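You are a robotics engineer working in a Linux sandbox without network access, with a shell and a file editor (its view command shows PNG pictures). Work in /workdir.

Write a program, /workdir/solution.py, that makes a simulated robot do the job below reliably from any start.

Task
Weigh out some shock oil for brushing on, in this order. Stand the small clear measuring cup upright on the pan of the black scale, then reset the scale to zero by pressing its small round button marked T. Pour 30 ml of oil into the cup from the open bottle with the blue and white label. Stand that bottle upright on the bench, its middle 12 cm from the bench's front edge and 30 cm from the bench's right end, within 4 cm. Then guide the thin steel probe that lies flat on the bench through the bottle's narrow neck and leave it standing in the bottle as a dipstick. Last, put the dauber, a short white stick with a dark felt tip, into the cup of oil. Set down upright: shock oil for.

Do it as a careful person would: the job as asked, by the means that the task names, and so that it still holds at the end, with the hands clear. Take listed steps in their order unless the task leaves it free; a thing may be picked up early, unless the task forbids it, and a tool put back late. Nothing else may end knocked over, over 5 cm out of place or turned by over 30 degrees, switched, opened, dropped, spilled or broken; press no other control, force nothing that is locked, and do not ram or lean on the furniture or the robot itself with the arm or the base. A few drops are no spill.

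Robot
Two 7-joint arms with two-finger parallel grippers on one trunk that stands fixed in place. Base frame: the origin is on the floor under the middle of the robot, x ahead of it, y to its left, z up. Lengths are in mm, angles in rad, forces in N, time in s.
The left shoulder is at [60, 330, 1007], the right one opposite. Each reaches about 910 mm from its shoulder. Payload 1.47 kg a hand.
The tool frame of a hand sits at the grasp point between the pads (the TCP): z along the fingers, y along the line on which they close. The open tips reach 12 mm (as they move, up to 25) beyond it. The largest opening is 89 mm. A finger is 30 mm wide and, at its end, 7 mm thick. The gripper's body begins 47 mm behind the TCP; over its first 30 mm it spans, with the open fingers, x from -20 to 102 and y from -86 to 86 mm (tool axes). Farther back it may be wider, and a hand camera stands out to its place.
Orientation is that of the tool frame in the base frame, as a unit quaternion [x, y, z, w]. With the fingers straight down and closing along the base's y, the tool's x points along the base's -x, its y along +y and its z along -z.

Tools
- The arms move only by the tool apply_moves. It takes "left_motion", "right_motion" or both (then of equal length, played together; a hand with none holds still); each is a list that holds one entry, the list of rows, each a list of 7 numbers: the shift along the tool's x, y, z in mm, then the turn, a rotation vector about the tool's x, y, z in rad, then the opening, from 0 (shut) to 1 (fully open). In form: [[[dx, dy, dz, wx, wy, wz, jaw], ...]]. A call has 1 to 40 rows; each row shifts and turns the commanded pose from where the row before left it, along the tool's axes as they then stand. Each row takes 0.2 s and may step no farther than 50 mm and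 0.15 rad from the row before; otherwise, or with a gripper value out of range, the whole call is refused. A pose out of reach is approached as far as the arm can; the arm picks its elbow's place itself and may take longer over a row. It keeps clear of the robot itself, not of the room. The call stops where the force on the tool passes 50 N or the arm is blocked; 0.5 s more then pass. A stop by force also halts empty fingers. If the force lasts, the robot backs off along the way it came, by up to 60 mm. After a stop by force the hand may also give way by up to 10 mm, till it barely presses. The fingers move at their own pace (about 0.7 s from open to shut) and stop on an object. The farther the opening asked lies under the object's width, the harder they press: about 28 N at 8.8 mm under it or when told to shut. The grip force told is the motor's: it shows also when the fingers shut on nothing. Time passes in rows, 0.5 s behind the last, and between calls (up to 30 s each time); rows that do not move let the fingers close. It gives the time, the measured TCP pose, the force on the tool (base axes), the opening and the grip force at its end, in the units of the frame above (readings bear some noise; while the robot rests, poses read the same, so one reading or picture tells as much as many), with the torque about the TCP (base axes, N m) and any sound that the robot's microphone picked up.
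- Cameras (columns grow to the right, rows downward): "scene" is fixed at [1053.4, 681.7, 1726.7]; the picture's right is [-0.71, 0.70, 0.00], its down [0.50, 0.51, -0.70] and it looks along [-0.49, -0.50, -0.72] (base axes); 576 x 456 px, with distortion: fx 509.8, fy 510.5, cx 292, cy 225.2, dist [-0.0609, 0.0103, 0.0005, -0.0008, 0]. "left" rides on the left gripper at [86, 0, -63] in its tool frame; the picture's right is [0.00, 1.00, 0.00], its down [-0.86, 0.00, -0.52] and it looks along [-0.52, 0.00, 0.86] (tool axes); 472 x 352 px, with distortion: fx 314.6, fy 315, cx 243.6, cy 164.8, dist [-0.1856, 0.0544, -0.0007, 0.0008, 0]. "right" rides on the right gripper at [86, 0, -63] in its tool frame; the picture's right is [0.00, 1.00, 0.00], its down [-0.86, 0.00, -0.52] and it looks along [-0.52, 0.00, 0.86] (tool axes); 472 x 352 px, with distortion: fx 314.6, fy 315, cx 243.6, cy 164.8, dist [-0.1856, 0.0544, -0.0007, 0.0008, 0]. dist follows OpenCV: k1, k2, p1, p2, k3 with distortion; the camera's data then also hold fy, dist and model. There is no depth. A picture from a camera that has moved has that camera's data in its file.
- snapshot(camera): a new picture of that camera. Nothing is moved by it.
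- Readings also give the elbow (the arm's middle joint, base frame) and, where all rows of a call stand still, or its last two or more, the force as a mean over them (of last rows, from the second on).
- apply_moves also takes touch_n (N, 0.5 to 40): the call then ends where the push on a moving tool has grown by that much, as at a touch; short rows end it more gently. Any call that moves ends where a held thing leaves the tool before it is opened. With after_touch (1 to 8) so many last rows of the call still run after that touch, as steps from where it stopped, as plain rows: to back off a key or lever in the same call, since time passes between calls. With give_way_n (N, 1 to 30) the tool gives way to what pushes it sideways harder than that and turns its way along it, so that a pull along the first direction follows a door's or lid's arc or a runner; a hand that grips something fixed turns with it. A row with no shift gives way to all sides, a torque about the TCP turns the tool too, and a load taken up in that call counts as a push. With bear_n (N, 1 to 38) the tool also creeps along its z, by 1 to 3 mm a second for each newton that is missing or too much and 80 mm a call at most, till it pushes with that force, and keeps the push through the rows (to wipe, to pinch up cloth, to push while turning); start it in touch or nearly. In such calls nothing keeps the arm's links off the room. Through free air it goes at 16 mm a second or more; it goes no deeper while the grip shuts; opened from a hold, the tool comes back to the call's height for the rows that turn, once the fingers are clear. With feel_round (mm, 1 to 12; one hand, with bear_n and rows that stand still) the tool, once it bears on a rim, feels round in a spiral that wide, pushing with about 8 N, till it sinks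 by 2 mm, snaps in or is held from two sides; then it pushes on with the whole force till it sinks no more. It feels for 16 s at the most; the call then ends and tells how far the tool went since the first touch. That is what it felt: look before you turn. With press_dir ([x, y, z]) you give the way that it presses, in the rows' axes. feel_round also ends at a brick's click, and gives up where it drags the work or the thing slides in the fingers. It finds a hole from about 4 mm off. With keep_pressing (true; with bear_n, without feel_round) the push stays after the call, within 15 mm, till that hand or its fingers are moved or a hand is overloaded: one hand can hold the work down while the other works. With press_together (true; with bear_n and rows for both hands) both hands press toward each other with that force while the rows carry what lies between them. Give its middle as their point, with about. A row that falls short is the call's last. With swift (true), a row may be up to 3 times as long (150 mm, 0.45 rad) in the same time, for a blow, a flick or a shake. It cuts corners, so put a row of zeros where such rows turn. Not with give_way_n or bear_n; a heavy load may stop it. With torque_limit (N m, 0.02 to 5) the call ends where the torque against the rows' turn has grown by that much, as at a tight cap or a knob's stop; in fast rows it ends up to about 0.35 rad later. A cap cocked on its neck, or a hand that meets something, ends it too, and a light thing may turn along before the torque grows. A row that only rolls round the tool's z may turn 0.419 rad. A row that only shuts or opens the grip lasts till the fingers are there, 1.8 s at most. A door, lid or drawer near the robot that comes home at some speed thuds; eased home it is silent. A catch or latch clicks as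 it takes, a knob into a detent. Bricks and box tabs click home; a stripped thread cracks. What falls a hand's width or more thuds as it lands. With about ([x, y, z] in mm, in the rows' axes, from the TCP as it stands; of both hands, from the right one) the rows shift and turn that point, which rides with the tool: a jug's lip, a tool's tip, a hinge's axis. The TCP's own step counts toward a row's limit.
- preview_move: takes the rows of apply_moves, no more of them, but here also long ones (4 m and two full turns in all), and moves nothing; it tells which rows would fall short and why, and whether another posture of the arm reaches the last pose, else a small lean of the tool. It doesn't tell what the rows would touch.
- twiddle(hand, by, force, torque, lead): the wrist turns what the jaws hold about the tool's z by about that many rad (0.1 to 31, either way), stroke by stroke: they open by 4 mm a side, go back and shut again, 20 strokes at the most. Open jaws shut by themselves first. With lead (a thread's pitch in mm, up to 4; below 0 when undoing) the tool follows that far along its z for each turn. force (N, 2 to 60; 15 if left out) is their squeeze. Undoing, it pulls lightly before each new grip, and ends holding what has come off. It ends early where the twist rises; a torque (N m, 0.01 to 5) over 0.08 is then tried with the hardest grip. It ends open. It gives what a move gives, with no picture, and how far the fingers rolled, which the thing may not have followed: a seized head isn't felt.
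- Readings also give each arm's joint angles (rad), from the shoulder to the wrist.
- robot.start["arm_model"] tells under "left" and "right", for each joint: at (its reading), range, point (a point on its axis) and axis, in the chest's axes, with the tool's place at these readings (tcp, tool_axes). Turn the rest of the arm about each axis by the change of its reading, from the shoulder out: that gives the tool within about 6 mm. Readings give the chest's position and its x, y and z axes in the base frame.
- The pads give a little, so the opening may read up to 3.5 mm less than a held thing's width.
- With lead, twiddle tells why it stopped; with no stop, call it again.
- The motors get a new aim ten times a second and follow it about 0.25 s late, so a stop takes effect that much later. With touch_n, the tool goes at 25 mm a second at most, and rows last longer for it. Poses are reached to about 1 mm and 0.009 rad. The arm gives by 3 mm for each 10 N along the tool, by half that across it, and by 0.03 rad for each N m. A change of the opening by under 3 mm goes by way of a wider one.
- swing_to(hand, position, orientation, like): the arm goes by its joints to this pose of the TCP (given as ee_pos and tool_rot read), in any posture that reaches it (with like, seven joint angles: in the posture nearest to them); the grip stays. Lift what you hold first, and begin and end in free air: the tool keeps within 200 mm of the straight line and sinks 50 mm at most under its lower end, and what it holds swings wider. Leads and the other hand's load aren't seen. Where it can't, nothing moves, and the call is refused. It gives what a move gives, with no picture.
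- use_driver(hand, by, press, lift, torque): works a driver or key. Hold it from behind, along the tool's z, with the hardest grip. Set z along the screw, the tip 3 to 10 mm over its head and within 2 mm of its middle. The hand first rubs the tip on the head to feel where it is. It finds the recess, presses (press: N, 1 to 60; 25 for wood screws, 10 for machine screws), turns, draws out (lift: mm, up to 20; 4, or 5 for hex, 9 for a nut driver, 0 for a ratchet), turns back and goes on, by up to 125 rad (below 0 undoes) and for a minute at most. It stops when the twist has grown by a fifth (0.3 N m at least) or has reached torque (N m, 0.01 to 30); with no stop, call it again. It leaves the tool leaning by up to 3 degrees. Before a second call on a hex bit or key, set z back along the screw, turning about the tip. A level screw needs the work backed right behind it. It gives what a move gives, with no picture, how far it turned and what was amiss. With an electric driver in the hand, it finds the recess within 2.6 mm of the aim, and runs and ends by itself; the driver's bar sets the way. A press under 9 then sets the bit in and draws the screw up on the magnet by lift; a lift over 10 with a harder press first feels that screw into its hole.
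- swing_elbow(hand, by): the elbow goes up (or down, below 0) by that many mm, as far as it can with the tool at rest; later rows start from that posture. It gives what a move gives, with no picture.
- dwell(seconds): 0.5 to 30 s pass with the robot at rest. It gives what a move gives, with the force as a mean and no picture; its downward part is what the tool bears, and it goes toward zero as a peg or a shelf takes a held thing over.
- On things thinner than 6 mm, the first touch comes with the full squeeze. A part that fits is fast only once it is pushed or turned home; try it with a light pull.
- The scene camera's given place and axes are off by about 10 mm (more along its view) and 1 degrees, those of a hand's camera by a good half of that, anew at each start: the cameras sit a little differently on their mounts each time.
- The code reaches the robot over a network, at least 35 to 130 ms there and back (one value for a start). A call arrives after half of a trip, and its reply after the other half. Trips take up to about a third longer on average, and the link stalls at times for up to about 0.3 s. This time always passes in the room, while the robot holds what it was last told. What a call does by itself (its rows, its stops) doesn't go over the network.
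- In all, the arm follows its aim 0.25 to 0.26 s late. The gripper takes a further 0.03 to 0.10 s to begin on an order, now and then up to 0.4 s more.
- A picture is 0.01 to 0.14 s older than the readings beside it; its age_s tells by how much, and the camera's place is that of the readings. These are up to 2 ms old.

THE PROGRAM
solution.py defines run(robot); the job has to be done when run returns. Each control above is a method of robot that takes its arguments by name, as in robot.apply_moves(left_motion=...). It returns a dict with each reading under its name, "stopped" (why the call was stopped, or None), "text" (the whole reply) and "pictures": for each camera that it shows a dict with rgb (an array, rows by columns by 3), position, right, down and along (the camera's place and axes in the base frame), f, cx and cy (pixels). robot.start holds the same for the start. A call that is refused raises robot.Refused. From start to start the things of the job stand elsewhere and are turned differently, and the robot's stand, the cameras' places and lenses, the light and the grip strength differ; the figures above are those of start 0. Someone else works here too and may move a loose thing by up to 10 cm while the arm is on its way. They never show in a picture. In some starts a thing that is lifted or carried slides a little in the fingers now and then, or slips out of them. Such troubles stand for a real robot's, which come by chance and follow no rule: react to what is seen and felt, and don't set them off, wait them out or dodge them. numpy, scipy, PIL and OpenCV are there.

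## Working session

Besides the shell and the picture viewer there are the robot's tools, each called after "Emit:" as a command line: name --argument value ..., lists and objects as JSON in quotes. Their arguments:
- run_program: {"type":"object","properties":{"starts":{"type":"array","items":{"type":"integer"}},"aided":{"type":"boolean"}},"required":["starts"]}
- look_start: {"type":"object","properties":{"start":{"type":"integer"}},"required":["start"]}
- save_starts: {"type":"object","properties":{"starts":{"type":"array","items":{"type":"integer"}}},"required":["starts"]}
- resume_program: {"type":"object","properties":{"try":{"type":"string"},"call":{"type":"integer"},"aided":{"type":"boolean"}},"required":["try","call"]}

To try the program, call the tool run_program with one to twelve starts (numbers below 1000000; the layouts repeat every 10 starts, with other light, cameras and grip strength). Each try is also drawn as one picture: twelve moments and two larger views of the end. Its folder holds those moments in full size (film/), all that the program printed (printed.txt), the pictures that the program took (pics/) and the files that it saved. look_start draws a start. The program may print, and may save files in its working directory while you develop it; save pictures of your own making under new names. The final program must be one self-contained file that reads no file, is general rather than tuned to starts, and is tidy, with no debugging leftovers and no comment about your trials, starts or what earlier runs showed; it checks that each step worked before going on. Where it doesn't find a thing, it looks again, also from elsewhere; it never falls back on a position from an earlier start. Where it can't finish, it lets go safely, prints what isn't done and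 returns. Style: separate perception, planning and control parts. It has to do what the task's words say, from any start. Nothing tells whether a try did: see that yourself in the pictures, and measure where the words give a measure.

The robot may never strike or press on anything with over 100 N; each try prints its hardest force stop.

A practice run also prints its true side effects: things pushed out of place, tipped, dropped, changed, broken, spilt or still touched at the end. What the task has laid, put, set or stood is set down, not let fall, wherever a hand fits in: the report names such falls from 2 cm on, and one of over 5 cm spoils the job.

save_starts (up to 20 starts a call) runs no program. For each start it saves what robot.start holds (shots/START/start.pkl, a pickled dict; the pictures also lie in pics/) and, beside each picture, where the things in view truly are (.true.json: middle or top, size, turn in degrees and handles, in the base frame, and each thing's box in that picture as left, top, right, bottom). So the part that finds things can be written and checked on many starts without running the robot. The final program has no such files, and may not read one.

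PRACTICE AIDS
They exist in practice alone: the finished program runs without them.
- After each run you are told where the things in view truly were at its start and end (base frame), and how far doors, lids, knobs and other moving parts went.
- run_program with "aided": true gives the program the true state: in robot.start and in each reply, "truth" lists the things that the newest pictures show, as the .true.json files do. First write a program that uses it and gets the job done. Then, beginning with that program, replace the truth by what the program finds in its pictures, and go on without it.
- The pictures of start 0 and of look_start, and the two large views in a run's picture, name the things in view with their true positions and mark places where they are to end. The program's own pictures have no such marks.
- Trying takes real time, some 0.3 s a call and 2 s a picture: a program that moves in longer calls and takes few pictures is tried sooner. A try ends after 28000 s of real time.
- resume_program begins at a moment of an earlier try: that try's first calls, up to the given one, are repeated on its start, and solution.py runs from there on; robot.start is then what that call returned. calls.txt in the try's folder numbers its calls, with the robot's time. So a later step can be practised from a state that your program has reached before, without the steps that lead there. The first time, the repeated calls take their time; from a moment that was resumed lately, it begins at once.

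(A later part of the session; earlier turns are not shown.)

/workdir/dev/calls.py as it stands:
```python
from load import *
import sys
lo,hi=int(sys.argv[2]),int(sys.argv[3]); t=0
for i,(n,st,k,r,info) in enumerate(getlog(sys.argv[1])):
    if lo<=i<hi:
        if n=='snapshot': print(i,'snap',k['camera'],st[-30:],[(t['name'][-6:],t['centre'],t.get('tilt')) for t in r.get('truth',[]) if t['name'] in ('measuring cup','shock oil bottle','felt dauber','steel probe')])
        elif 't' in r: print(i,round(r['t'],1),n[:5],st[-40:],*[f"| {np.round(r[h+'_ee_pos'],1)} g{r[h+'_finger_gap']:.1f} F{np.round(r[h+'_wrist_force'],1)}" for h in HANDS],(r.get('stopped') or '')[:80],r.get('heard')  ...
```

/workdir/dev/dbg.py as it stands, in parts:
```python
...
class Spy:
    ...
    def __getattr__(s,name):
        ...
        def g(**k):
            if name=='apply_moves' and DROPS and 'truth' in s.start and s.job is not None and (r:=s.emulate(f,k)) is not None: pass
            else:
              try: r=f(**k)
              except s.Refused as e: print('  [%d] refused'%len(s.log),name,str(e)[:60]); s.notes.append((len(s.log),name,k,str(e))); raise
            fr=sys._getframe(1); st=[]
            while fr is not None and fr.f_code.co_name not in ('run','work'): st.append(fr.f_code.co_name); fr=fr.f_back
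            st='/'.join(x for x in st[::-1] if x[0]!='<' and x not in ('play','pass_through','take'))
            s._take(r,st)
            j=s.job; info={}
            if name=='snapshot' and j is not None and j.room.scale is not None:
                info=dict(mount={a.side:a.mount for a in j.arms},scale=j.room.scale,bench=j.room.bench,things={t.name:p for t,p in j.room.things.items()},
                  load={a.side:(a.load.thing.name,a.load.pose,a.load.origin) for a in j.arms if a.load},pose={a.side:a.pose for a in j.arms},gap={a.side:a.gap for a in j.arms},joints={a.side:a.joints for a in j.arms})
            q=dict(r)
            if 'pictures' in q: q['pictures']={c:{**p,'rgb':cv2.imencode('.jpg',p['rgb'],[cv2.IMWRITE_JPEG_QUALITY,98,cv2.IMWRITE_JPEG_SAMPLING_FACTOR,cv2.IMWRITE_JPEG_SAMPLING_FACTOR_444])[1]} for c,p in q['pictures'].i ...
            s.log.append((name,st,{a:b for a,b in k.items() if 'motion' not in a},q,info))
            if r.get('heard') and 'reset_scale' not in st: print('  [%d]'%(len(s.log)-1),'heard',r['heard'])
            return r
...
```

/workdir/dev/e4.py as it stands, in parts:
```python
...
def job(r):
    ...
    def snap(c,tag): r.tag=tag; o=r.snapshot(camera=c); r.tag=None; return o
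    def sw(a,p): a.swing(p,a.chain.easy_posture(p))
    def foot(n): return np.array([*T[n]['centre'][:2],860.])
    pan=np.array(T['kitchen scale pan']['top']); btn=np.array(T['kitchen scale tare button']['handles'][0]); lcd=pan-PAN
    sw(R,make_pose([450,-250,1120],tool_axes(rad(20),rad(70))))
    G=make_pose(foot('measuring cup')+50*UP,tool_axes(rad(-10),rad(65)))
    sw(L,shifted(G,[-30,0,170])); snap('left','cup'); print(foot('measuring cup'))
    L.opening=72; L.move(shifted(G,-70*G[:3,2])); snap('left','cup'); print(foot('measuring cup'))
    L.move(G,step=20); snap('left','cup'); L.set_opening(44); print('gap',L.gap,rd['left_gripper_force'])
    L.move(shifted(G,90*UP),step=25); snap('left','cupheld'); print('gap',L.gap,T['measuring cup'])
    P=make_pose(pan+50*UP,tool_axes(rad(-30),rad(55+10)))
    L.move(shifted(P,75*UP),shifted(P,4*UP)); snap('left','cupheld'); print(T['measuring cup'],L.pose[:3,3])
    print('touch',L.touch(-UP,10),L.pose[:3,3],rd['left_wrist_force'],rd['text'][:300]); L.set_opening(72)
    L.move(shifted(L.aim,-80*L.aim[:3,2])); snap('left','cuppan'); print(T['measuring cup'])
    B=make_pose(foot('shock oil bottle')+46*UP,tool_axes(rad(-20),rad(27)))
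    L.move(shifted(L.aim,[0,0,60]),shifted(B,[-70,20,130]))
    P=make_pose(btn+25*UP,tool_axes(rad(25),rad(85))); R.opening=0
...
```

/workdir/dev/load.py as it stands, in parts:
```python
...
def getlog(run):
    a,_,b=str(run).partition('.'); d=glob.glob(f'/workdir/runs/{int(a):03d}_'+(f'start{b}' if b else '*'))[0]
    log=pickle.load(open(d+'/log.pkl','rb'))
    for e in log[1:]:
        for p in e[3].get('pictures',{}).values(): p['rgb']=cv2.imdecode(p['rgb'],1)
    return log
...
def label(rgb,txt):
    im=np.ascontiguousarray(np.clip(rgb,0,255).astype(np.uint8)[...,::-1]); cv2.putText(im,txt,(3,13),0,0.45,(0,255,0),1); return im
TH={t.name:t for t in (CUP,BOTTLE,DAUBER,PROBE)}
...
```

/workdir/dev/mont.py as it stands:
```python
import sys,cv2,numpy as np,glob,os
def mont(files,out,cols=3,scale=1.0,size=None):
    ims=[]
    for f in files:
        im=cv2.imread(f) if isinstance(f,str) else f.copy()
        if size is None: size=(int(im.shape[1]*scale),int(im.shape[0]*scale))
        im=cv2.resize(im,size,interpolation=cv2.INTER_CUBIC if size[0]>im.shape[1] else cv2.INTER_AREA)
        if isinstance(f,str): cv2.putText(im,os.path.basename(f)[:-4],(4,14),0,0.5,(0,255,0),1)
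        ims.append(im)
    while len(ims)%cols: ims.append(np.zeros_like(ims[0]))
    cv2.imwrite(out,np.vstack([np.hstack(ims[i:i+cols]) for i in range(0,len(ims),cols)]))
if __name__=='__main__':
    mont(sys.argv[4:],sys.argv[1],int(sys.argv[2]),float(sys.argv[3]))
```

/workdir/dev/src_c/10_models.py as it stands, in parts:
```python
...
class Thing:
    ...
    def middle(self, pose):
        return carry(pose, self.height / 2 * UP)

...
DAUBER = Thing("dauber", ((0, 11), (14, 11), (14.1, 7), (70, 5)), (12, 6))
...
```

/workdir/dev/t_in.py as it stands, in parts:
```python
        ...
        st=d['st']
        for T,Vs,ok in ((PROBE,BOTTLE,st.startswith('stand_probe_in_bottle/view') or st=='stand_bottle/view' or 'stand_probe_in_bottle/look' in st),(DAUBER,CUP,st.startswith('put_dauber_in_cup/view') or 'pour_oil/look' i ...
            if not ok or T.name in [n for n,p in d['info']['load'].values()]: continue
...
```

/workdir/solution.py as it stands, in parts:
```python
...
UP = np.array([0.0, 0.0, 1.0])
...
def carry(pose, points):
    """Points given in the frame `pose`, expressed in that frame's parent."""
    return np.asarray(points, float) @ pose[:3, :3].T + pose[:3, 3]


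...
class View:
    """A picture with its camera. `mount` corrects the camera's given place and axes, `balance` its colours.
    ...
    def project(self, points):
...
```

Emit:
run_program --starts '[73,75,77,78]' --aided true

```text
start 73: the program ran to its end; ended at 958 s after 580 calls; force stops 0; side effects: none; picture: runs/035_start73/film.png
truly, at the start (base frame, mm): measuring cup middle [730.0, 225.0, 885.0], turned -107.0 degrees; kitchen scale pan top [638.0, 0.0, 878.0], turned -90.0 degrees; kitchen scale tare button middle [534.0, -55.0, 879.0], slid to -0.0 (shut 0.0, open 2.0); shock oil bottle middle [632.0, 245.0, 909.0], turned 54.0 degrees; bench front top [605.0, 100.0, 860.0], turned -90.0 degrees; steel probe middle [575.0, -320.0, 863.0], turned -90.0 degrees; shock oil top [632.0, 245.0, 864.0], turned 54.0 degrees; felt dauber middle [536.0, 281.0, 895.0], turned -118.0 degrees; kitchen scale middle [620.0, 0.0, 869.0], turned -90.0 degrees
truly, at the end (base frame, mm): measuring cup middle [637.0, 0.0, 903.0], turned -73.0 degrees; kitchen scale pan top [638.0, 0.0, 878.0], turned -90.0 degrees; kitchen scale tare button middle [534.0, -55.0, 879.0], slid to -0.0 (shut 0.0, open 2.0); shock oil bottle middle [597.0, -199.0, 909.0], turned 114.0 degrees; bench front top [605.0, 100.0, 860.0], turned -90.0 degrees; steel probe middle [158.0, 49.0, 49.0], turned -175.0 degrees; shock oil top [597.0, -199.0, 864.0], turned 114.0 degrees; felt dauber middle [536.0, 281.0, 895.0], turned -118.0 degrees; oil bottle cap middle [770.0, 330.0, 867.0], turned -90.0 degrees; steering wheel of the transmitter middle [811.0, -218.0, 1016.0], turned to -0.0 degrees (shut 0.0, open 35.0); sponge middle [770.0, -253.0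, 876.0]
truly, parts that move: kitchen scale tare button slides from 0 (shut) to 2 (open) mm: -0 at the start, -0 to 1.5 on the way, -0 at the end; steering wheel of the transmitter turns from 0 (shut) to 35 (open) degrees: -0 at the start, -0 to -0 on the way, -0 at the end; transmitter switch slides from 0 (shut) to 8 (open) mm: 0 at the start, 0 to 0 on the way, 0 at the end; battery hatch turns from 0 (shut) to 150 (open) degrees: -0 at the start, -0 to -0 on the way, -0 at the end; throttle trigger slides from 0 (shut) to 12 (open) mm: -0 at the start, -0 to -0 on the way, -0 at the end
  [77] DROP stand_cup_on_pan 4 [673.  84. 954.]
  [77] stand_cup_on_pan/bring/travel/move: Mishap: the left arm stopped: emulated stand_cup_on_pan.
  [155] pour_oil/view: Mishap: the bottle has slid in the fingers.
  [331] DROP stand_probe_in_bottle 20 [ 577. -250. 1110.]
  [331] heard thud
  [331] stand_probe_in_bottle/bring/travel/move: Mishap: the right arm stopped: emulated stand_probe_in_bottle.
  [363] miss probe
  [390] miss probe
  [417] miss probe
  [416] survey/park/travel/move: Mishap: the probe was not found.
  [444] miss probe
  [471] miss probe
  [498] miss probe
  [497] survey/park/travel/move: Mishap: the probe was not found.
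  [525] miss probe
  [552] miss probe
  [579] miss probe
  [578] survey/park/travel/move: Mishap: the probe was not found.
Not done: stand probe in bottle, put dauber in cup.
t 958 calls 579

start 75: the program ran to its end; ended at 320 s after 175 calls; force stops 0; side effects: oil cup tipped; picture: runs/035_start75/film.png
truly, at the start (base frame, mm): measuring cup middle [683.0, 247.0, 885.0], turned -110.0 degrees; kitchen scale pan top [688.0, 50.0, 878.0], turned -90.0 degrees; kitchen scale tare button middle [584.0, -5.0, 879.0], slid to -0.0 (shut 0.0, open 2.0); shock oil bottle middle [783.0, 237.0, 909.0], turned 174.0 degrees; bench front top [655.0, 150.0, 860.0], turned -90.0 degrees; steel probe middle [625.0, -270.0, 863.0], turned -90.0 degrees; shock oil top [783.0, 237.0, 864.0], turned 174.0 degrees; felt dauber middle [690.0, 442.0, 895.0], turned 14.0 degrees
truly, at the end (base frame, mm): measuring cup middle [615.0, 243.0, 881.0], turned 2.0 degrees; kitchen scale pan top [688.0, 50.0, 878.0], turned -90.0 degrees; kitchen scale tare button middle [584.0, -5.0, 879.0], slid to -0.0 (shut 0.0, open 2.0); shock oil bottle middle [783.0, 237.0, 909.0], turned 174.0 degrees; bench front top [655.0, 150.0, 860.0], turned -90.0 degrees; steel probe middle [625.0, -270.0, 863.0], turned -90.0 degrees; shock oil top [783.0, 237.0, 864.0], turned 174.0 degrees; felt dauber middle [690.0, 442.0, 895.0], turned 14.0 degrees
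truly, parts that move: kitchen scale tare button slides from 0 (shut) to 2 (open) mm: -0 at the start, -0 to -0 on the way, -0 at the end; steering wheel of the transmitter turns from 0 (shut) to 35 (open) degrees: -0 at the start, -0 to -0 on the way, -0 at the end; transmitter switch slides from 0 (shut) to 8 (open) mm: 0 at the start, 0 to 0 on the way, 0 at the end; battery hatch turns from 0 (shut) to 150 (open) degrees: -0 at the start, -0 to -0 on the way, -0 at the end
  [72] DROP stand_cup_on_pan 1 [685. 190. 953.]
  [72] stand_cup_on_pan/bring/travel/move: Mishap: the left arm stopped: emulated stand_cup_on_pan.
  [105] err load cup [ 0.  -1.3 -2.9] -10
  [106] slide cup 5
  [116] stand_cup_on_pan/pick/take_up/reach_for/view: Mishap: the cup is not where it was.
  [144] stand_cup_on_pan/pick/take_up/reach_for/view: Mishap: the cup is not where it was.
  [172] stand_cup_on_pan/pick/take_up/reach_for/view: Mishap: the cup is not where it was.
Not done: stand cup on pan, reset scale, pour oil, stand bottle, stand probe in bottle, put dauber in cup.
t 320 calls 175

start 77: the program ran to its end; ended at 250 s after 140 calls; force stops 0; side effects: oil cup tipped; picture: runs/035_start77/film.png
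truly, at the start (base frame, mm): measuring cup middle [766.0, 222.0, 885.0], turned -15.0 degrees; kitchen scale pan top [688.0, 0.0, 878.0], turned -90.0 degrees; kitchen scale tare button middle [584.0, -55.0, 879.0], slid to -0.0 (shut 0.0, open 2.0); shock oil bottle middle [696.0, 201.0, 909.0], turned -87.0 degrees; bench front top [655.0, 100.0, 860.0], turned -90.0 degrees; steel probe middle [626.0, -320.0, 863.0], turned -90.0 degrees; shock oil top [696.0, 201.0, 864.0], turned -87.0 degrees; felt dauber middle [622.0, 128.0, 895.0], turned -117.0 degrees
truly, at the end (base frame, mm): measuring cup middle [747.0, 183.0, 881.0], turned -37.0 degrees; kitchen scale pan top [688.0, 0.0, 878.0], turned -90.0 degrees; kitchen scale tare button middle [584.0, -55.0, 879.0], slid to -0.0 (shut 0.0, open 2.0); shock oil bottle middle [696.0, 201.0, 909.0], turned -87.0 degrees; bench front top [655.0, 100.0, 860.0], turned -90.0 degrees; steel probe middle [626.0, -320.0, 863.0], turned -90.0 degrees; shock oil top [696.0, 201.0, 864.0], turned -87.0 degrees; felt dauber middle [622.0, 128.0, 895.0], turned -117.0 degrees
truly, parts that move: kitchen scale tare button slides from 0 (shut) to 2 (open) mm: -0 at the start, -0 to -0 on the way, -0 at the end; steering wheel of the transmitter turns from 0 (shut) to 35 (open) degrees: -0 at the start, -0 to -0 on the way, -0 at the end; transmitter switch slides from 0 (shut) to 8 (open) mm: 0 at the start, 0 to 0 on the way, 0 at the end; battery hatch turns from 0 (shut) to 150 (open) degrees: -0 at the start, -0 to -0 on the way, -0 at the end
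  [76] DROP stand_cup_on_pan 5 [728. 112. 986.]
  [76] stand_cup_on_pan/bring/travel/move: Mishap: the left arm stopped: emulated stand_cup_on_pan.
  [99] survey/park/travel/move: Mishap: the left arm has no clear way to the cup.
  [119] survey/park/travel/move: Mishap: the left arm has no clear way to the cup.
  [139] survey/park/travel/move: Mishap: the left arm has no clear way to the cup.
Not done: stand cup on pan, reset scale, pour oil, stand bottle, stand probe in bottle, put dauber in cup.
t 250 calls 140

start 78: the program ran to its end; ended at 958 s after 552 calls; force stops 0; side effects: dauber was dropped, not set down; picture: runs/035_start78/film.png
truly, at the start (base frame, mm): measuring cup middle [703.0, 186.0, 885.0], turned -167.0 degrees; kitchen scale pan top [738.0, 50.0, 878.0], turned -90.0 degrees; kitchen scale tare button middle [634.0, -5.0, 879.0], slid to -0.0 (shut 0.0, open 2.0); shock oil bottle middle [821.0, 292.0, 909.0], turned -39.0 degrees; bench front top [705.0, 150.0, 860.0], turned -90.0 degrees; steel probe middle [675.0, -270.0, 863.0], turned -90.0 degrees; shock oil top [821.0, 292.0, 864.0], turned -39.0 degrees; felt dauber middle [614.0, 239.0, 895.0], turned -173.0 degrees
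truly, at the end (base frame, mm): measuring cup middle [726.0, 61.0, 903.0], turned -168.0 degrees; kitchen scale pan top [738.0, 50.0, 878.0], turned -90.0 degrees; kitchen scale tare button middle [634.0, -5.0, 879.0], slid to -0.0 (shut 0.0, open 2.0); shock oil bottle middle [697.0, -148.0, 909.0], turned -57.0 degrees; bench front top [705.0, 150.0, 860.0], turned -90.0 degrees; steel probe middle [698.0, -150.0, 938.0], turned -122.0 degrees; shock oil top [697.0, -148.0, 864.0], turned -57.0 degrees; felt dauber middle [668.0, 151.0, 879.0], turned -121.0 degrees
truly, parts that move: kitchen scale tare button slides from 0 (shut) to 2 (open) mm: -0 at the start, -0 to 1.5 on the way, -0 at the end; steering wheel of the transmitter turns from 0 (shut) to 35 (open) degrees: -0 at the start, -0 to -0 on the way, -0 at the end; transmitter switch slides from 0 (shut) to 8 (open) mm: 0 at the start, 0 to 0 on the way, 0 at the end; battery hatch turns from 0 (shut) to 150 (open) degrees: -0 at the start, -0 to -0 on the way, -0 at the end; throttle trigger slides from 0 (shut) to 12 (open) mm: -0 at the start, -0 to -0 on the way, -0 at the end
  [73] DROP stand_cup_on_pan 6 [735.  56. 956.]
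  [73] stand_cup_on_pan/bring/travel/move: Mishap: the left arm stopped: emulated stand_cup_on_pan.
  [247] DROP stand_probe_in_bottle 3 [ 631. -272. 1036.]
  [247] stand_probe_in_bottle/bring/travel/move: Mishap: the right arm stopped: emulated stand_probe_in_bottle.
  [320] DROP put_dauber_in_cup 8 [ 724.   70. 1030.]
  [320] put_dauber_in_cup/bring/travel/move: Mishap: the left arm stopped: emulated put_dauber_in_cup.
  [337] refused swing_to it found no way there; nothing moved
  [345] miss dauber
  [344] err search probe [ 6.8 -2.9 -0.4] 8
  [368] miss dauber
  [395] miss dauber
  [394] survey/park/travel/move: Mishap: the dauber was not found.
  [418] miss dauber
  [417] err search probe [ 7.2 -2.9 -0.4] 8
  [445] miss dauber
  [472] miss dauber
  [471] survey/park/travel/move: Mishap: the dauber was not found.
  [495] miss dauber
  [494] err search probe [ 7.2 -2.9 -0.4] 8
  [522] miss dauber
  [549] miss dauber
  [548] survey/park/travel/move: Mishap: the dauber was not found.
Not done: put dauber in cup.
t 958 calls 549
```

```bash
cd /workdir/dev; export OMP_NUM_THREADS=1 OPENBLAS_NUM_THREADS=1; cat src/*.py > ../solution.py; python calls.py 35.75 92 146 | grep -v survey | cut -c1-175; cat > t_o.py <<'E'
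from load import *
import sys
ims=[]
for a in sys.argv[1:]:
    run,ks=a.split(':'); log=getlog(run)
    for k in map(int,ks.split(',')):
        while log[k][0]!='snapshot': k+=1
        n,st,kw,r,info=log[k]; c=kw['camera']; v=View(r['pictures'][c],info['mount'][c]); im=label(r['pictures'][c]['rgb'],f'{run} {k} {st[-30:]}')
        for n,p in info['things'].items():
            for q in v.project(carry(p,np.outer([0,TH[n].height],UP))).astype(int): cv2.circle(im,q.tolist(),2,(0,0,255),-1)
        ims.append(im)
mont(ims,'/workdir/tmp/z.png',3)
E
python t_o.py 35.75:78,95,105,114,116,144 35.77:82,92 35.78:326,341,350,364
```

```text
96 166.6 apply n_pan/pick/lay_apart/take_up/travel/move | [ 732.1  305.4 1009.5] g75.8 F[-0.1  0.8 -0.4] | [ 419.4 -381.3 1120.3] g89.0 F[ 0.2 -1.1 -0.1]  
97 snap left y_apart/take_up/reach_for/view [('ng cup', [725.0, 294.0, 881.0], 83), ('bottle', [783.0, 237.0, 909.0], 0), (' probe', [625.0, -270.0, 863.0], 89), ('dauber', [6
98 168.4 apply an/pick/lay_apart/take_up/reach_for/move | [732.7 306.8 947. ] g75.8 F[-0.3 -0.6  0.1] | [ 419.4 -381.2 1120.3] g89.0 F[-0.1 -0.1 -0.1]  
99 snap left y_apart/take_up/reach_for/view [('ng cup', [725.0, 294.0, 881.0], 83), ('bottle', [783.0, 237.0, 909.0], 0), (' probe', [625.0, -270.0, 863.0], 89), ('dauber', [6
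100 171.5 apply an/pick/lay_apart/take_up/reach_for/move | [734.  305.8 895.8] g75.8 F[-0.4 -0.1 -0.8] | [ 419.4 -381.2 1120.3] g89.0 F[-0.1 -0.1 -0.5]  
101 snap left y_apart/take_up/reach_for/view [('ng cup', [725.0, 294.0, 881.0], 83), ('bottle', [783.0, 237.0, 909.0], 0), (' probe', [625.0, -270.0, 863.0], 89), ('dauber', [
102 172.8 apply an/pick/lay_apart/take_up/reach_for/move | [733.3 304.7 895.9] g75.8 F[-0.4 -0.1  1.1] | [ 419.4 -381.2 1120.3] g89.0 F[-0.1  0.  -0.2]  
103 174.4 apply n_pan/pick/lay_apart/take_up/set_opening | [733.3 305.1 896.9] g48.8 F[ 0.1 -0.2  1.5] | [ 419.3 -381.2 1120.3] g89.0 F[-0.7 -0.5 -0.4]  
104 176.2 apply d_cup_on_pan/pick/lay_apart/take_up/move | [732.7 304.3 940.1] g48.8 F[-1.   0.4  0.3] | [ 419.4 -381.2 1120.3] g89.0 F[ 0.2 -0.2  0.8]  
105 snap left an/pick/lay_apart/take_up/view [('ng cup', [723.0, 292.0, 925.0], 83), ('bottle', [783.0, 237.0, 909.0], 0), (' probe', [625.0, -270.0, 863.0], 89), ('dauber', [
106 180.4 apply _on_pan/pick/lay_apart/bring/travel/move | [608.6 256.7 943.1] g48.8 F[-0.3  0.5 -0.1] | [ 419.4 -381.2 1120.3] g89.0 F[ 0.2  0.1 -0.4]  
107 181.5 apply _cup_on_pan/pick/lay_apart/put_back/move | [609.  256.7 943.8] g48.8 F[ 0.2 -0.1  0.2] | [ 419.4 -381.2 1120.3] g89.0 F[ 0.  -0.1 -0.2]  
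108 188.5 apply cup_on_pan/pick/lay_apart/put_back/touch | [608.2 256.9 898.2] g48.8 F[0.3 0.6 0.1] | [ 419.4 -381.2 1120.3] g89.0 F[ 0.   0.5 -0.3] stopped in row 32 (left ha
109 189.5 apply ck/lay_apart/put_back/let_go/set_opening | [608.2 256.9 898.2] g69.4 F[-0.2  0.8  0.3] | [ 419.4 -381.2 1120.3] g89.0 F[ 0.1  0.  -0.3]  
110 192.2 apply _pan/pick/lay_apart/put_back/let_go/move | [ 607.8  256.1 1007.6] g69.4 F[-0.9 -0.2 -0.6] | [ 419.4 -381.2 1120.3] g89.0 F[ 0.3 -0.1  0.4]  
111 194.8 apply tand_cup_on_pan/pick/take_up/travel/move | [ 601.8  259.6 1008.6] g75.6 F[-0.5  0.   0.3] | [ 419.4 -381.1 1120.3] g89.0 F[ 0.7 -0.2 -0.1]  
112 snap left an/pick/take_up/reach_for/view [('ng cup', [615.0, 243.0, 881.0], 83), ('bottle', [783.0, 237.0, 909.0], 0), (' probe', [625.0, -270.0, 863.0], 89), ('dauber', [
113 196.6 apply d_cup_on_pan/pick/take_up/reach_for/move | [601.9 260.8 943.9] g75.6 F[-1.  -0.2 -0.3] | [ 419.4 -381.2 1120.3] g89.0 F[-0.1 -0.4 -0.3]  
114 snap left an/pick/take_up/reach_for/view [('ng cup', [615.0, 243.0, 881.0], 83), ('bottle', [783.0, 237.0, 909.0], 0), (' probe', [625.0, -270.0, 863.0], 89), ('dauber', [
115 199.7 apply d_cup_on_pan/pick/take_up/reach_for/move | [604.3 260.2 894.8] g75.6 F[ 0.7 -0.5 -0.5] | [ 419.4 -381.2 1120.3] g89.0 F[-0.5  0.4 -0.3]  
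116 snap left an/pick/take_up/reach_for/view [('ng cup', [615.0, 243.0, 881.0], 83), ('bottle', [783.0, 237.0, 909.0], 0), (' probe', [625.0, -270.0, 863.0], 89), ('dauber', [
117 202.4 apply wind_up/free_hands/rise | [ 602.8  260.4 1005.8] g75.6 F[-0.3 -0.4  0.3] | [ 419.4 -381.2 1120.3] g89.0 F[-0.4  0.  -0.1]  
118 207.2 apply wind_up/park/travel/move | [ 420.7  379.8 1119.8] g75.6 F[ 0.3 -0.7  0.1] | [ 419.4 -381.1 1120.3] g89.0 F[ 0.4 -0.1  0.4]  
139 252.5 apply tand_cup_on_pan/pick/take_up/travel/move | [ 598.6  264.7 1007.7] g75.6 F[0.5 1.  0.7] | [ 419.9 -379.9 1120.3] g89.0 F[ 1.2 -0.2 -0.4]  
140 snap left an/pick/take_up/reach_for/view [('ng cup', [615.0, 243.0, 881.0], 83), ('bottle', [783.0, 237.0, 909.0], 0), (' probe', [625.0, -270.0, 863.0], 89), ('dauber', [
141 254.3 apply d_cup_on_pan/pick/take_up/reach_for/move | [602.  263.2 945.6] g75.6 F[0.8 0.5 0.1] | [ 419.9 -379.9 1120.3] g89.0 F[ 0.8 -0.3  0.5]  
142 snap left an/pick/take_up/reach_for/view [('ng cup', [615.0, 243.0, 881.0], 83), ('bottle', [783.0, 237.0, 909.0], 0), (' probe', [625.0, -270.0, 863.0], 89), ('dauber', [
143 257.4 apply d_cup_on_pan/pick/take_up/reach_for/move | [603.  260.2 893.7] g75.6 F[0.3 0.4 0.5] | [ 419.9 -379.9 1120.3] g89.0 F[1.  1.  0.7]  
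144 snap left an/pick/take_up/reach_for/view [('ng cup', [615.0, 243.0, 881.0], 83), ('bottle', [783.0, 237.0, 909.0], 0), (' probe', [625.0, -270.0, 863.0], 89), ('dauber', [
145 260.1 apply wind_up/free_hands/rise | [ 603.6  258.  1006.7] g75.6 F[ 0.4 -0.3 -0.2] | [ 419.9 -379.8 1120.2] g89.0 F[-0.4  0.5  0.4]  
```

View /workdir/tmp/z.png

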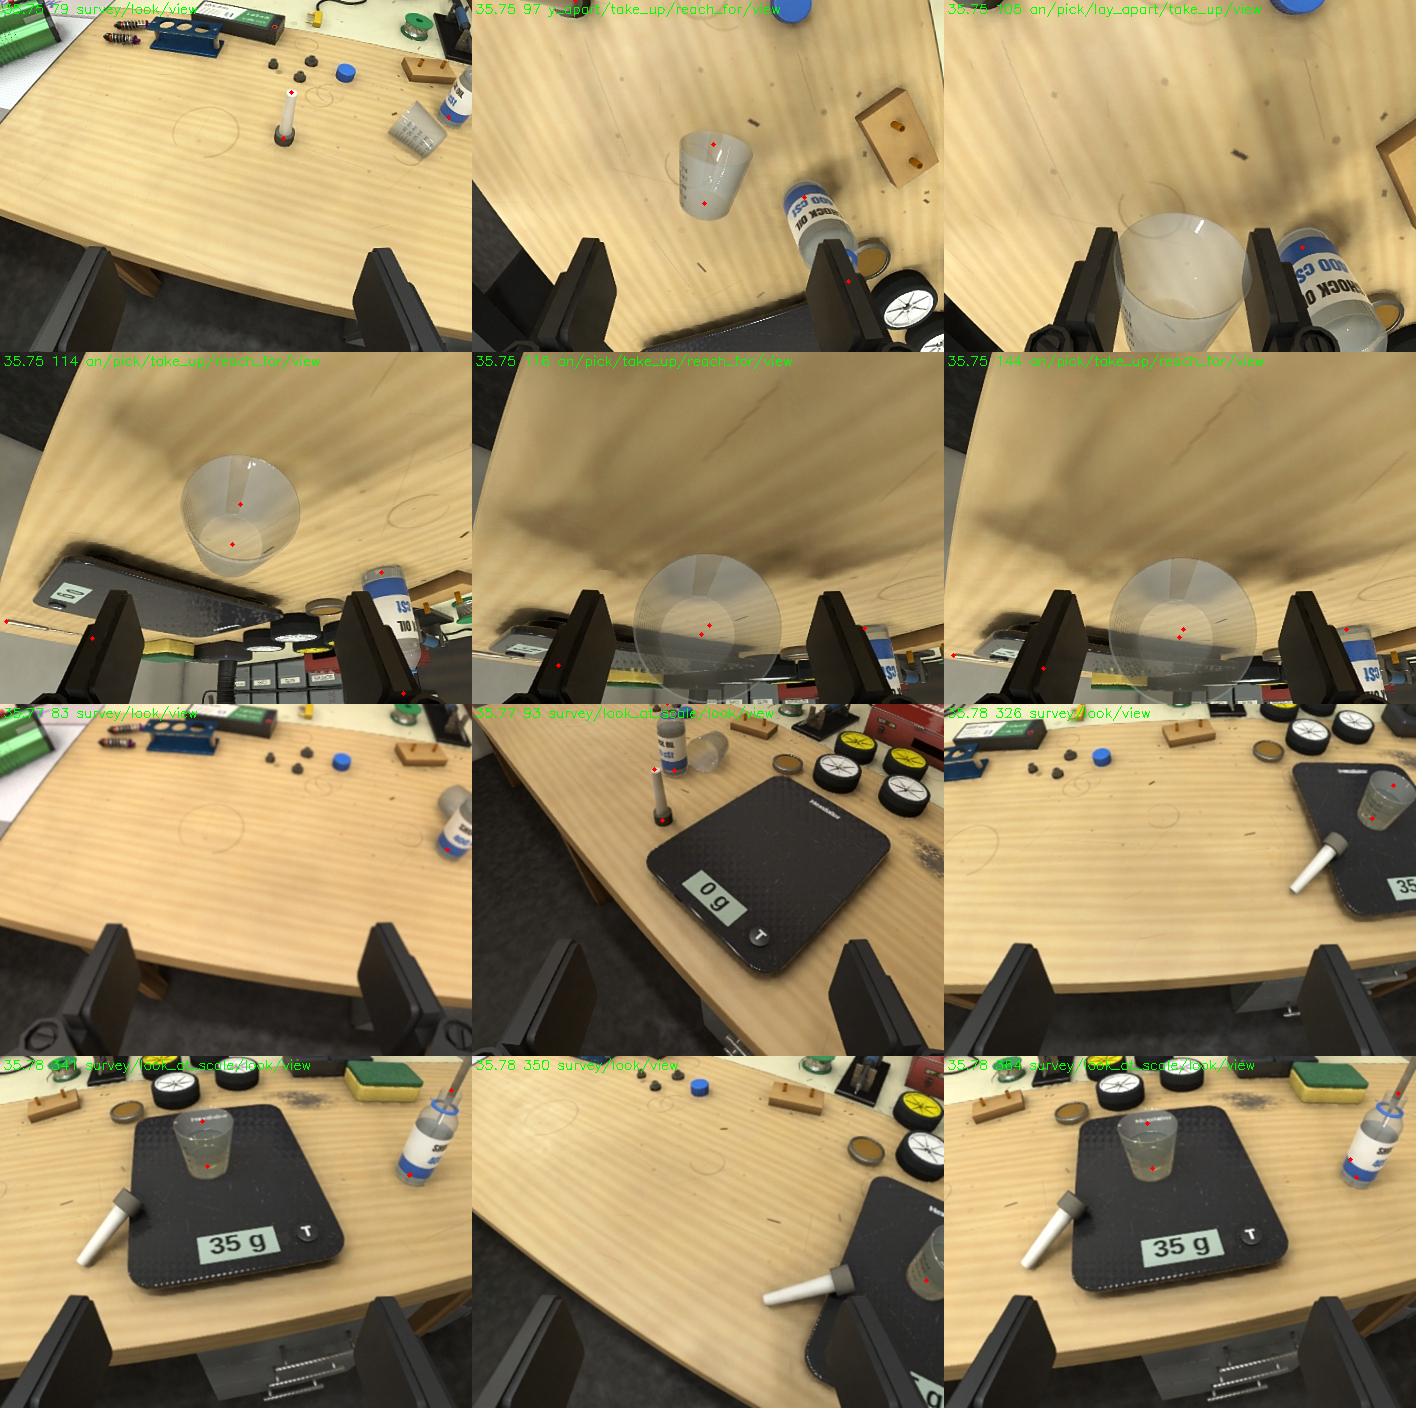

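```bash
cd /workdir/runs; grep -H -E "left the tool|not held well|has slid" */printed.txt | cut -c1-170; ls -d * | wc -l; cd ../dev; cat t_cov.py
```

```text
012_start8/printed.txt:pour_oil the bottle has slid in the fingers 168
014_start6/printed.txt:  [252] put_dauber_in_cup/bring/travel/move: Mishap: the left arm stopped: stopped in row 18 (left hand): the held thing left the tool; the command
015_start12/printed.txt:  [103] pour_oil/bring/travel/move: Mishap: the left arm stopped: stopped in row 9 (left hand): the held thing left the tool; the commanded pose i
027_start34/printed.txt:  [143] pour_oil/pick/take_up/view: Mishap: the bottle has slid in the fingers.
030_start71/printed.txt:  [258] put_dauber_in_cup/bring/travel/move: Mishap: the left arm stopped: stopped in row 17 (left hand): the held thing left the tool; the comman
032_start4032/printed.txt:Mishap: the bottle has slid in the fingers.
032_start8076/printed.txt:Mishap: the left arm stopped: stopped in row 17 (left hand): the held thing left the tool; the commanded pose is now the measured one.
034_start12010/printed.txt:Mishap: the left arm stopped: stopped in row 17 (left hand): the held thing left the tool; the commanded pose is now the measured one.
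034_start12010/printed.txt:Mishap: the left arm stopped: stopped (left hand): the held thing left the tool; the commanded pose is now the measured one.
035_start73/printed.txt:  [155] pour_oil/view: Mishap: the bottle has slid in the fingers.
123
from load import *
import sys
def state(run):
    log=getlog(run); i=next(i for i,e in enumerate(log) if 'put_dauber_in_cup/pick' in (e[1] or '') and e[0]=='snapshot')
    i0=next(i for i,e in enumerate(log) if 'put_dauber_in_cup/pick' in (e[1] or ''))
    w=rebuild(log,i0-1); w.room.things=rebuild(log,i).room.things; return w
def how(w,place):
    R=w.room; R.things[DAUBER]=lying(R,DAUBER,np.array([place]))[0]; arm=w.nearest(R.things[DAUBER][:3,3])
    plan=functools.partial(plan_set_downs,foot=R.things[CUP][:3,3]+2*UP,hover=70,into=(CUP,))
    if any(plan_grasps(w.mover(arm),DAUBER,LYING_GRIPS[DAUBER],plan)): return 'D'
    return next((c for c,g in zip('tfrr',TURNING_GRIPS[DAUBER]) if any(plan_grasps(w.mover(arm),DAUBER,g,plan_lay_downs))),'.')
if __name__=='__main__':
    w=state('30.66'); t=time.time()
    for xy in ((795,114),(795,200),(720,120)):
        print(xy,' '.join(how(w,[*xy,rad(b)]) for b in range(0,360,30)),round(time.time()-t),flush=True)
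```

```bash
cd /workdir/dev; export OMP_NUM_THREADS=1 OPENBLAS_NUM_THREADS=1; python calls.py 30.71 254 266 | cut -c1-330; cat > t_dg.py <<'E'
from load import *
for d in sorted(glob.glob('/workdir/runs/03[03]*/log.pkl')):
    run=d.split('/')[-2].replace('_start','.'); log=getlog(run)
    out=[]
    for i,(n,st,k,r,info) in enumerate(log):
        if st and st.startswith('put_dauber_in_cup') and n=='apply_moves' and any(x in st for x in ('take_up/set_op','take_up/move','bring','stand/touch')): out.append((round(r['t']),r['left_finger_gap'],round(r['left_gripper_force'])))
        if n=='snapshot' and st=='put_dauber_in_cup/view':
            t=next((t for t in r['truth'] if t['name']=='felt dauber'),None)
            if t: out.append(np.round(carry(np.linalg.inv(info['pose']['left']),t['centre'])-DAUBER.middle(info['load']['left'][1]),1)); out.append(t['tilt'])
    print(run,*out[:9])
E
python t_dg.py
```

```text
254 snap left up/pick/take_up/reach_for/view [('ng cup', [687.0, 50.0, 903.0], 0), ('bottle', [645.0, -149.0, 909.0], 0), (' probe', [645.0, -146.0, 938.0], 3), ('dauber', [603.0, 405.0, 895.0], 0)]
255 418.8 apply auber_in_cup/pick/take_up/reach_for/move | [601.1 405.2 939.8] g50.0 F[0.2 0.2 0.5] | [ 420.1 -380.1 1119.9] g29.9 F[-0.2 -0.4  0.5]  
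256 420.1 apply t_dauber_in_cup/pick/take_up/set_opening | [601.1 405.2 939.8] g10.7 F[-0.6  0.1  0.2] | [ 420.1 -380.1 1119.9] g29.9 F[-0.8 -0.3  0.1]  
257 421.9 apply put_dauber_in_cup/pick/take_up/move | [601.7 404.2 985.8] g10.7 F[-1.  -1.2 -0.4] | [ 420.1 -380.1 1119.9] g29.9 F[ 0.1 -0.8  0. ]  
258 426.6 apply put_dauber_in_cup/bring/travel/move | [ 684.6   56.  1028.9] g0.0 F[ 1.1 -0.3  0.2] | [ 420.2 -380.3 1119.8] g29.9 F[ 1.4 -0.1  0. ] stopped in row 17 (left hand): the held thing left the tool; the commanded pose  
259 428.1 apply wind_up/free_hands/set_opening | [ 684.2   55.6 1030.2] g80.2 F[-0.1  0.2  0.6] | [ 420.1 -380.1 1119.9] g29.9 F[0.6 0.3 0.2]  
260 431.4 apply wind_up/park/travel/move | [ 419.6  379.5 1119.8] g80.2 F[ 0.   0.5 -0.2] | [ 420.1 -380.  1119.9] g29.9 F[-0.1  1.1  0.3]  
261 432.8 apply survey/look/travel/move | [ 419.5  379.4 1139.7] g88.5 F[ 0.  -0.5  0.4] | [ 420.1 -380.1 1119.9] g29.9 F[-0.3 -0.2  0. ]  
262 435.3 swing survey/look/travel/swing | [ 482.7  438.4 1059.8] g88.5 F[0.5 0.6 0.3] | [ 420.1 -380.1 1120. ] g29.9 F[1.3 0.4 0.4]  
263 436.6 apply survey/look/travel/move | [ 482.9  438.2 1024.3] g88.5 F[-1.   0.8 -0.1] | [ 420.1 -380.1 1119.9] g29.9 F[-0.2  0.3  1.3]  
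264 snap left survey/look/view [('ng cup', [687.0, 50.0, 903.0], 0), ('bottle', [645.0, -149.0, 909.0], 0), (' probe', [645.0, -146.0, 938.0], 3), ('dauber', [690.0, 208.0, 869.0], 96)]
265 439.0 apply survey/look/travel/move | [ 476.9  296.4 1025.2] g88.5 F[ 1.  -0.4 -0.3] | [ 420.1 -380.1 1119.9] g29.9 F[-0.1  0.9  0. ]  
030.62 (506, 10.6, 28) (508, 10.6, 28) (512, 10.6, 28) [ 0.6  0.9 -0.3] 1 (527, 10.6, 28)
030.63 (443, 10.7, 28) (444, 10.7, 28) (449, 10.7, 28) [-0.6  0.4  0.2] 0 (463, 10.7, 28)
030.64 (409, 10.9, 20) (411, 10.9, 20) (417, 10.9, 20) [-0.5 -0.1 -0.6] 0 (432, 10.9, 20)
030.65 (400, 11.3, 23) (402, 11.3, 23) (407, 11.3, 23) [-0.8 -0.2  0.1] 0 (422, 11.3, 22)
030.66 (395, 10.7, 28) (397, 10.7, 28) (402, 10.7, 29) [-0.6  0.3 -0.2] 1 (417, 10.7, 28)
030.67 (471, 10.7, 28) (472, 10.7, 28) (476, 10.7, 28) [-0.7 -0.4  0.2] 1 (491, 10.7, 27)
030.68 (405, 10.6, 20) (407, 10.6, 20) (410, 10.6, 20) [-0.2  0.4  0.2] 1 (425, 10.6, 20)
030.69 (403, 10.8, 22) (405, 10.8, 22) (408, 10.8, 22) [0.1 0.2 0.2] 0 (423, 10.8, 22)
030.70 (402, 10.9, 28) (404, 10.9, 28) (409, 10.9, 28) [0.1 1.3 0.1] 1 (423, 10.9, 27)
030.71 (420, 10.7, 28) (422, 10.7, 28) (427, 0.0, 23) (513, 35.5, 0) (514, 10.8, 28) (516, 10.8, 28) (519, 10.8, 28) (527, 10.8, 28) [-1.1 -0.1 -0. ]
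033.11109 (385, 10.8, 28) (387, 10.8, 28) (390, 10.8, 28) [ 0.4  0.5 -0.3] 1 (404, 10.8, 28)
033.2010 (377, 10.8, 27) (379, 10.8, 27) (384, 10.8, 27) [-0.1 -0.3 -0.5] 1 (399, 10.8, 27)
033.3021 (365, 10.3, 28) (367, 10.3, 28) (371, 10.3, 28) [ 0.2 -0.8 -0.3] 1 (385, 10.3, 28)
033.4032 (366, 10.6, 28) (367, 10.6, 28) (371, 10.6, 28) [ 0.5 -0.4 -0.3] 0 (385, 10.6, 28)
033.6054 (456, 11.2, 28) (457, 11.2, 28) (462, 11.2, 28) [-1.  -0.7 -0.5] 1 (477, 11.2, 28)
033.8076 (373, 10.6, 28) (375, 10.6, 28) (380, 10.6, 28) [ 0.7  0.2 -0.2] 1 (393, 10.6, 28)
```

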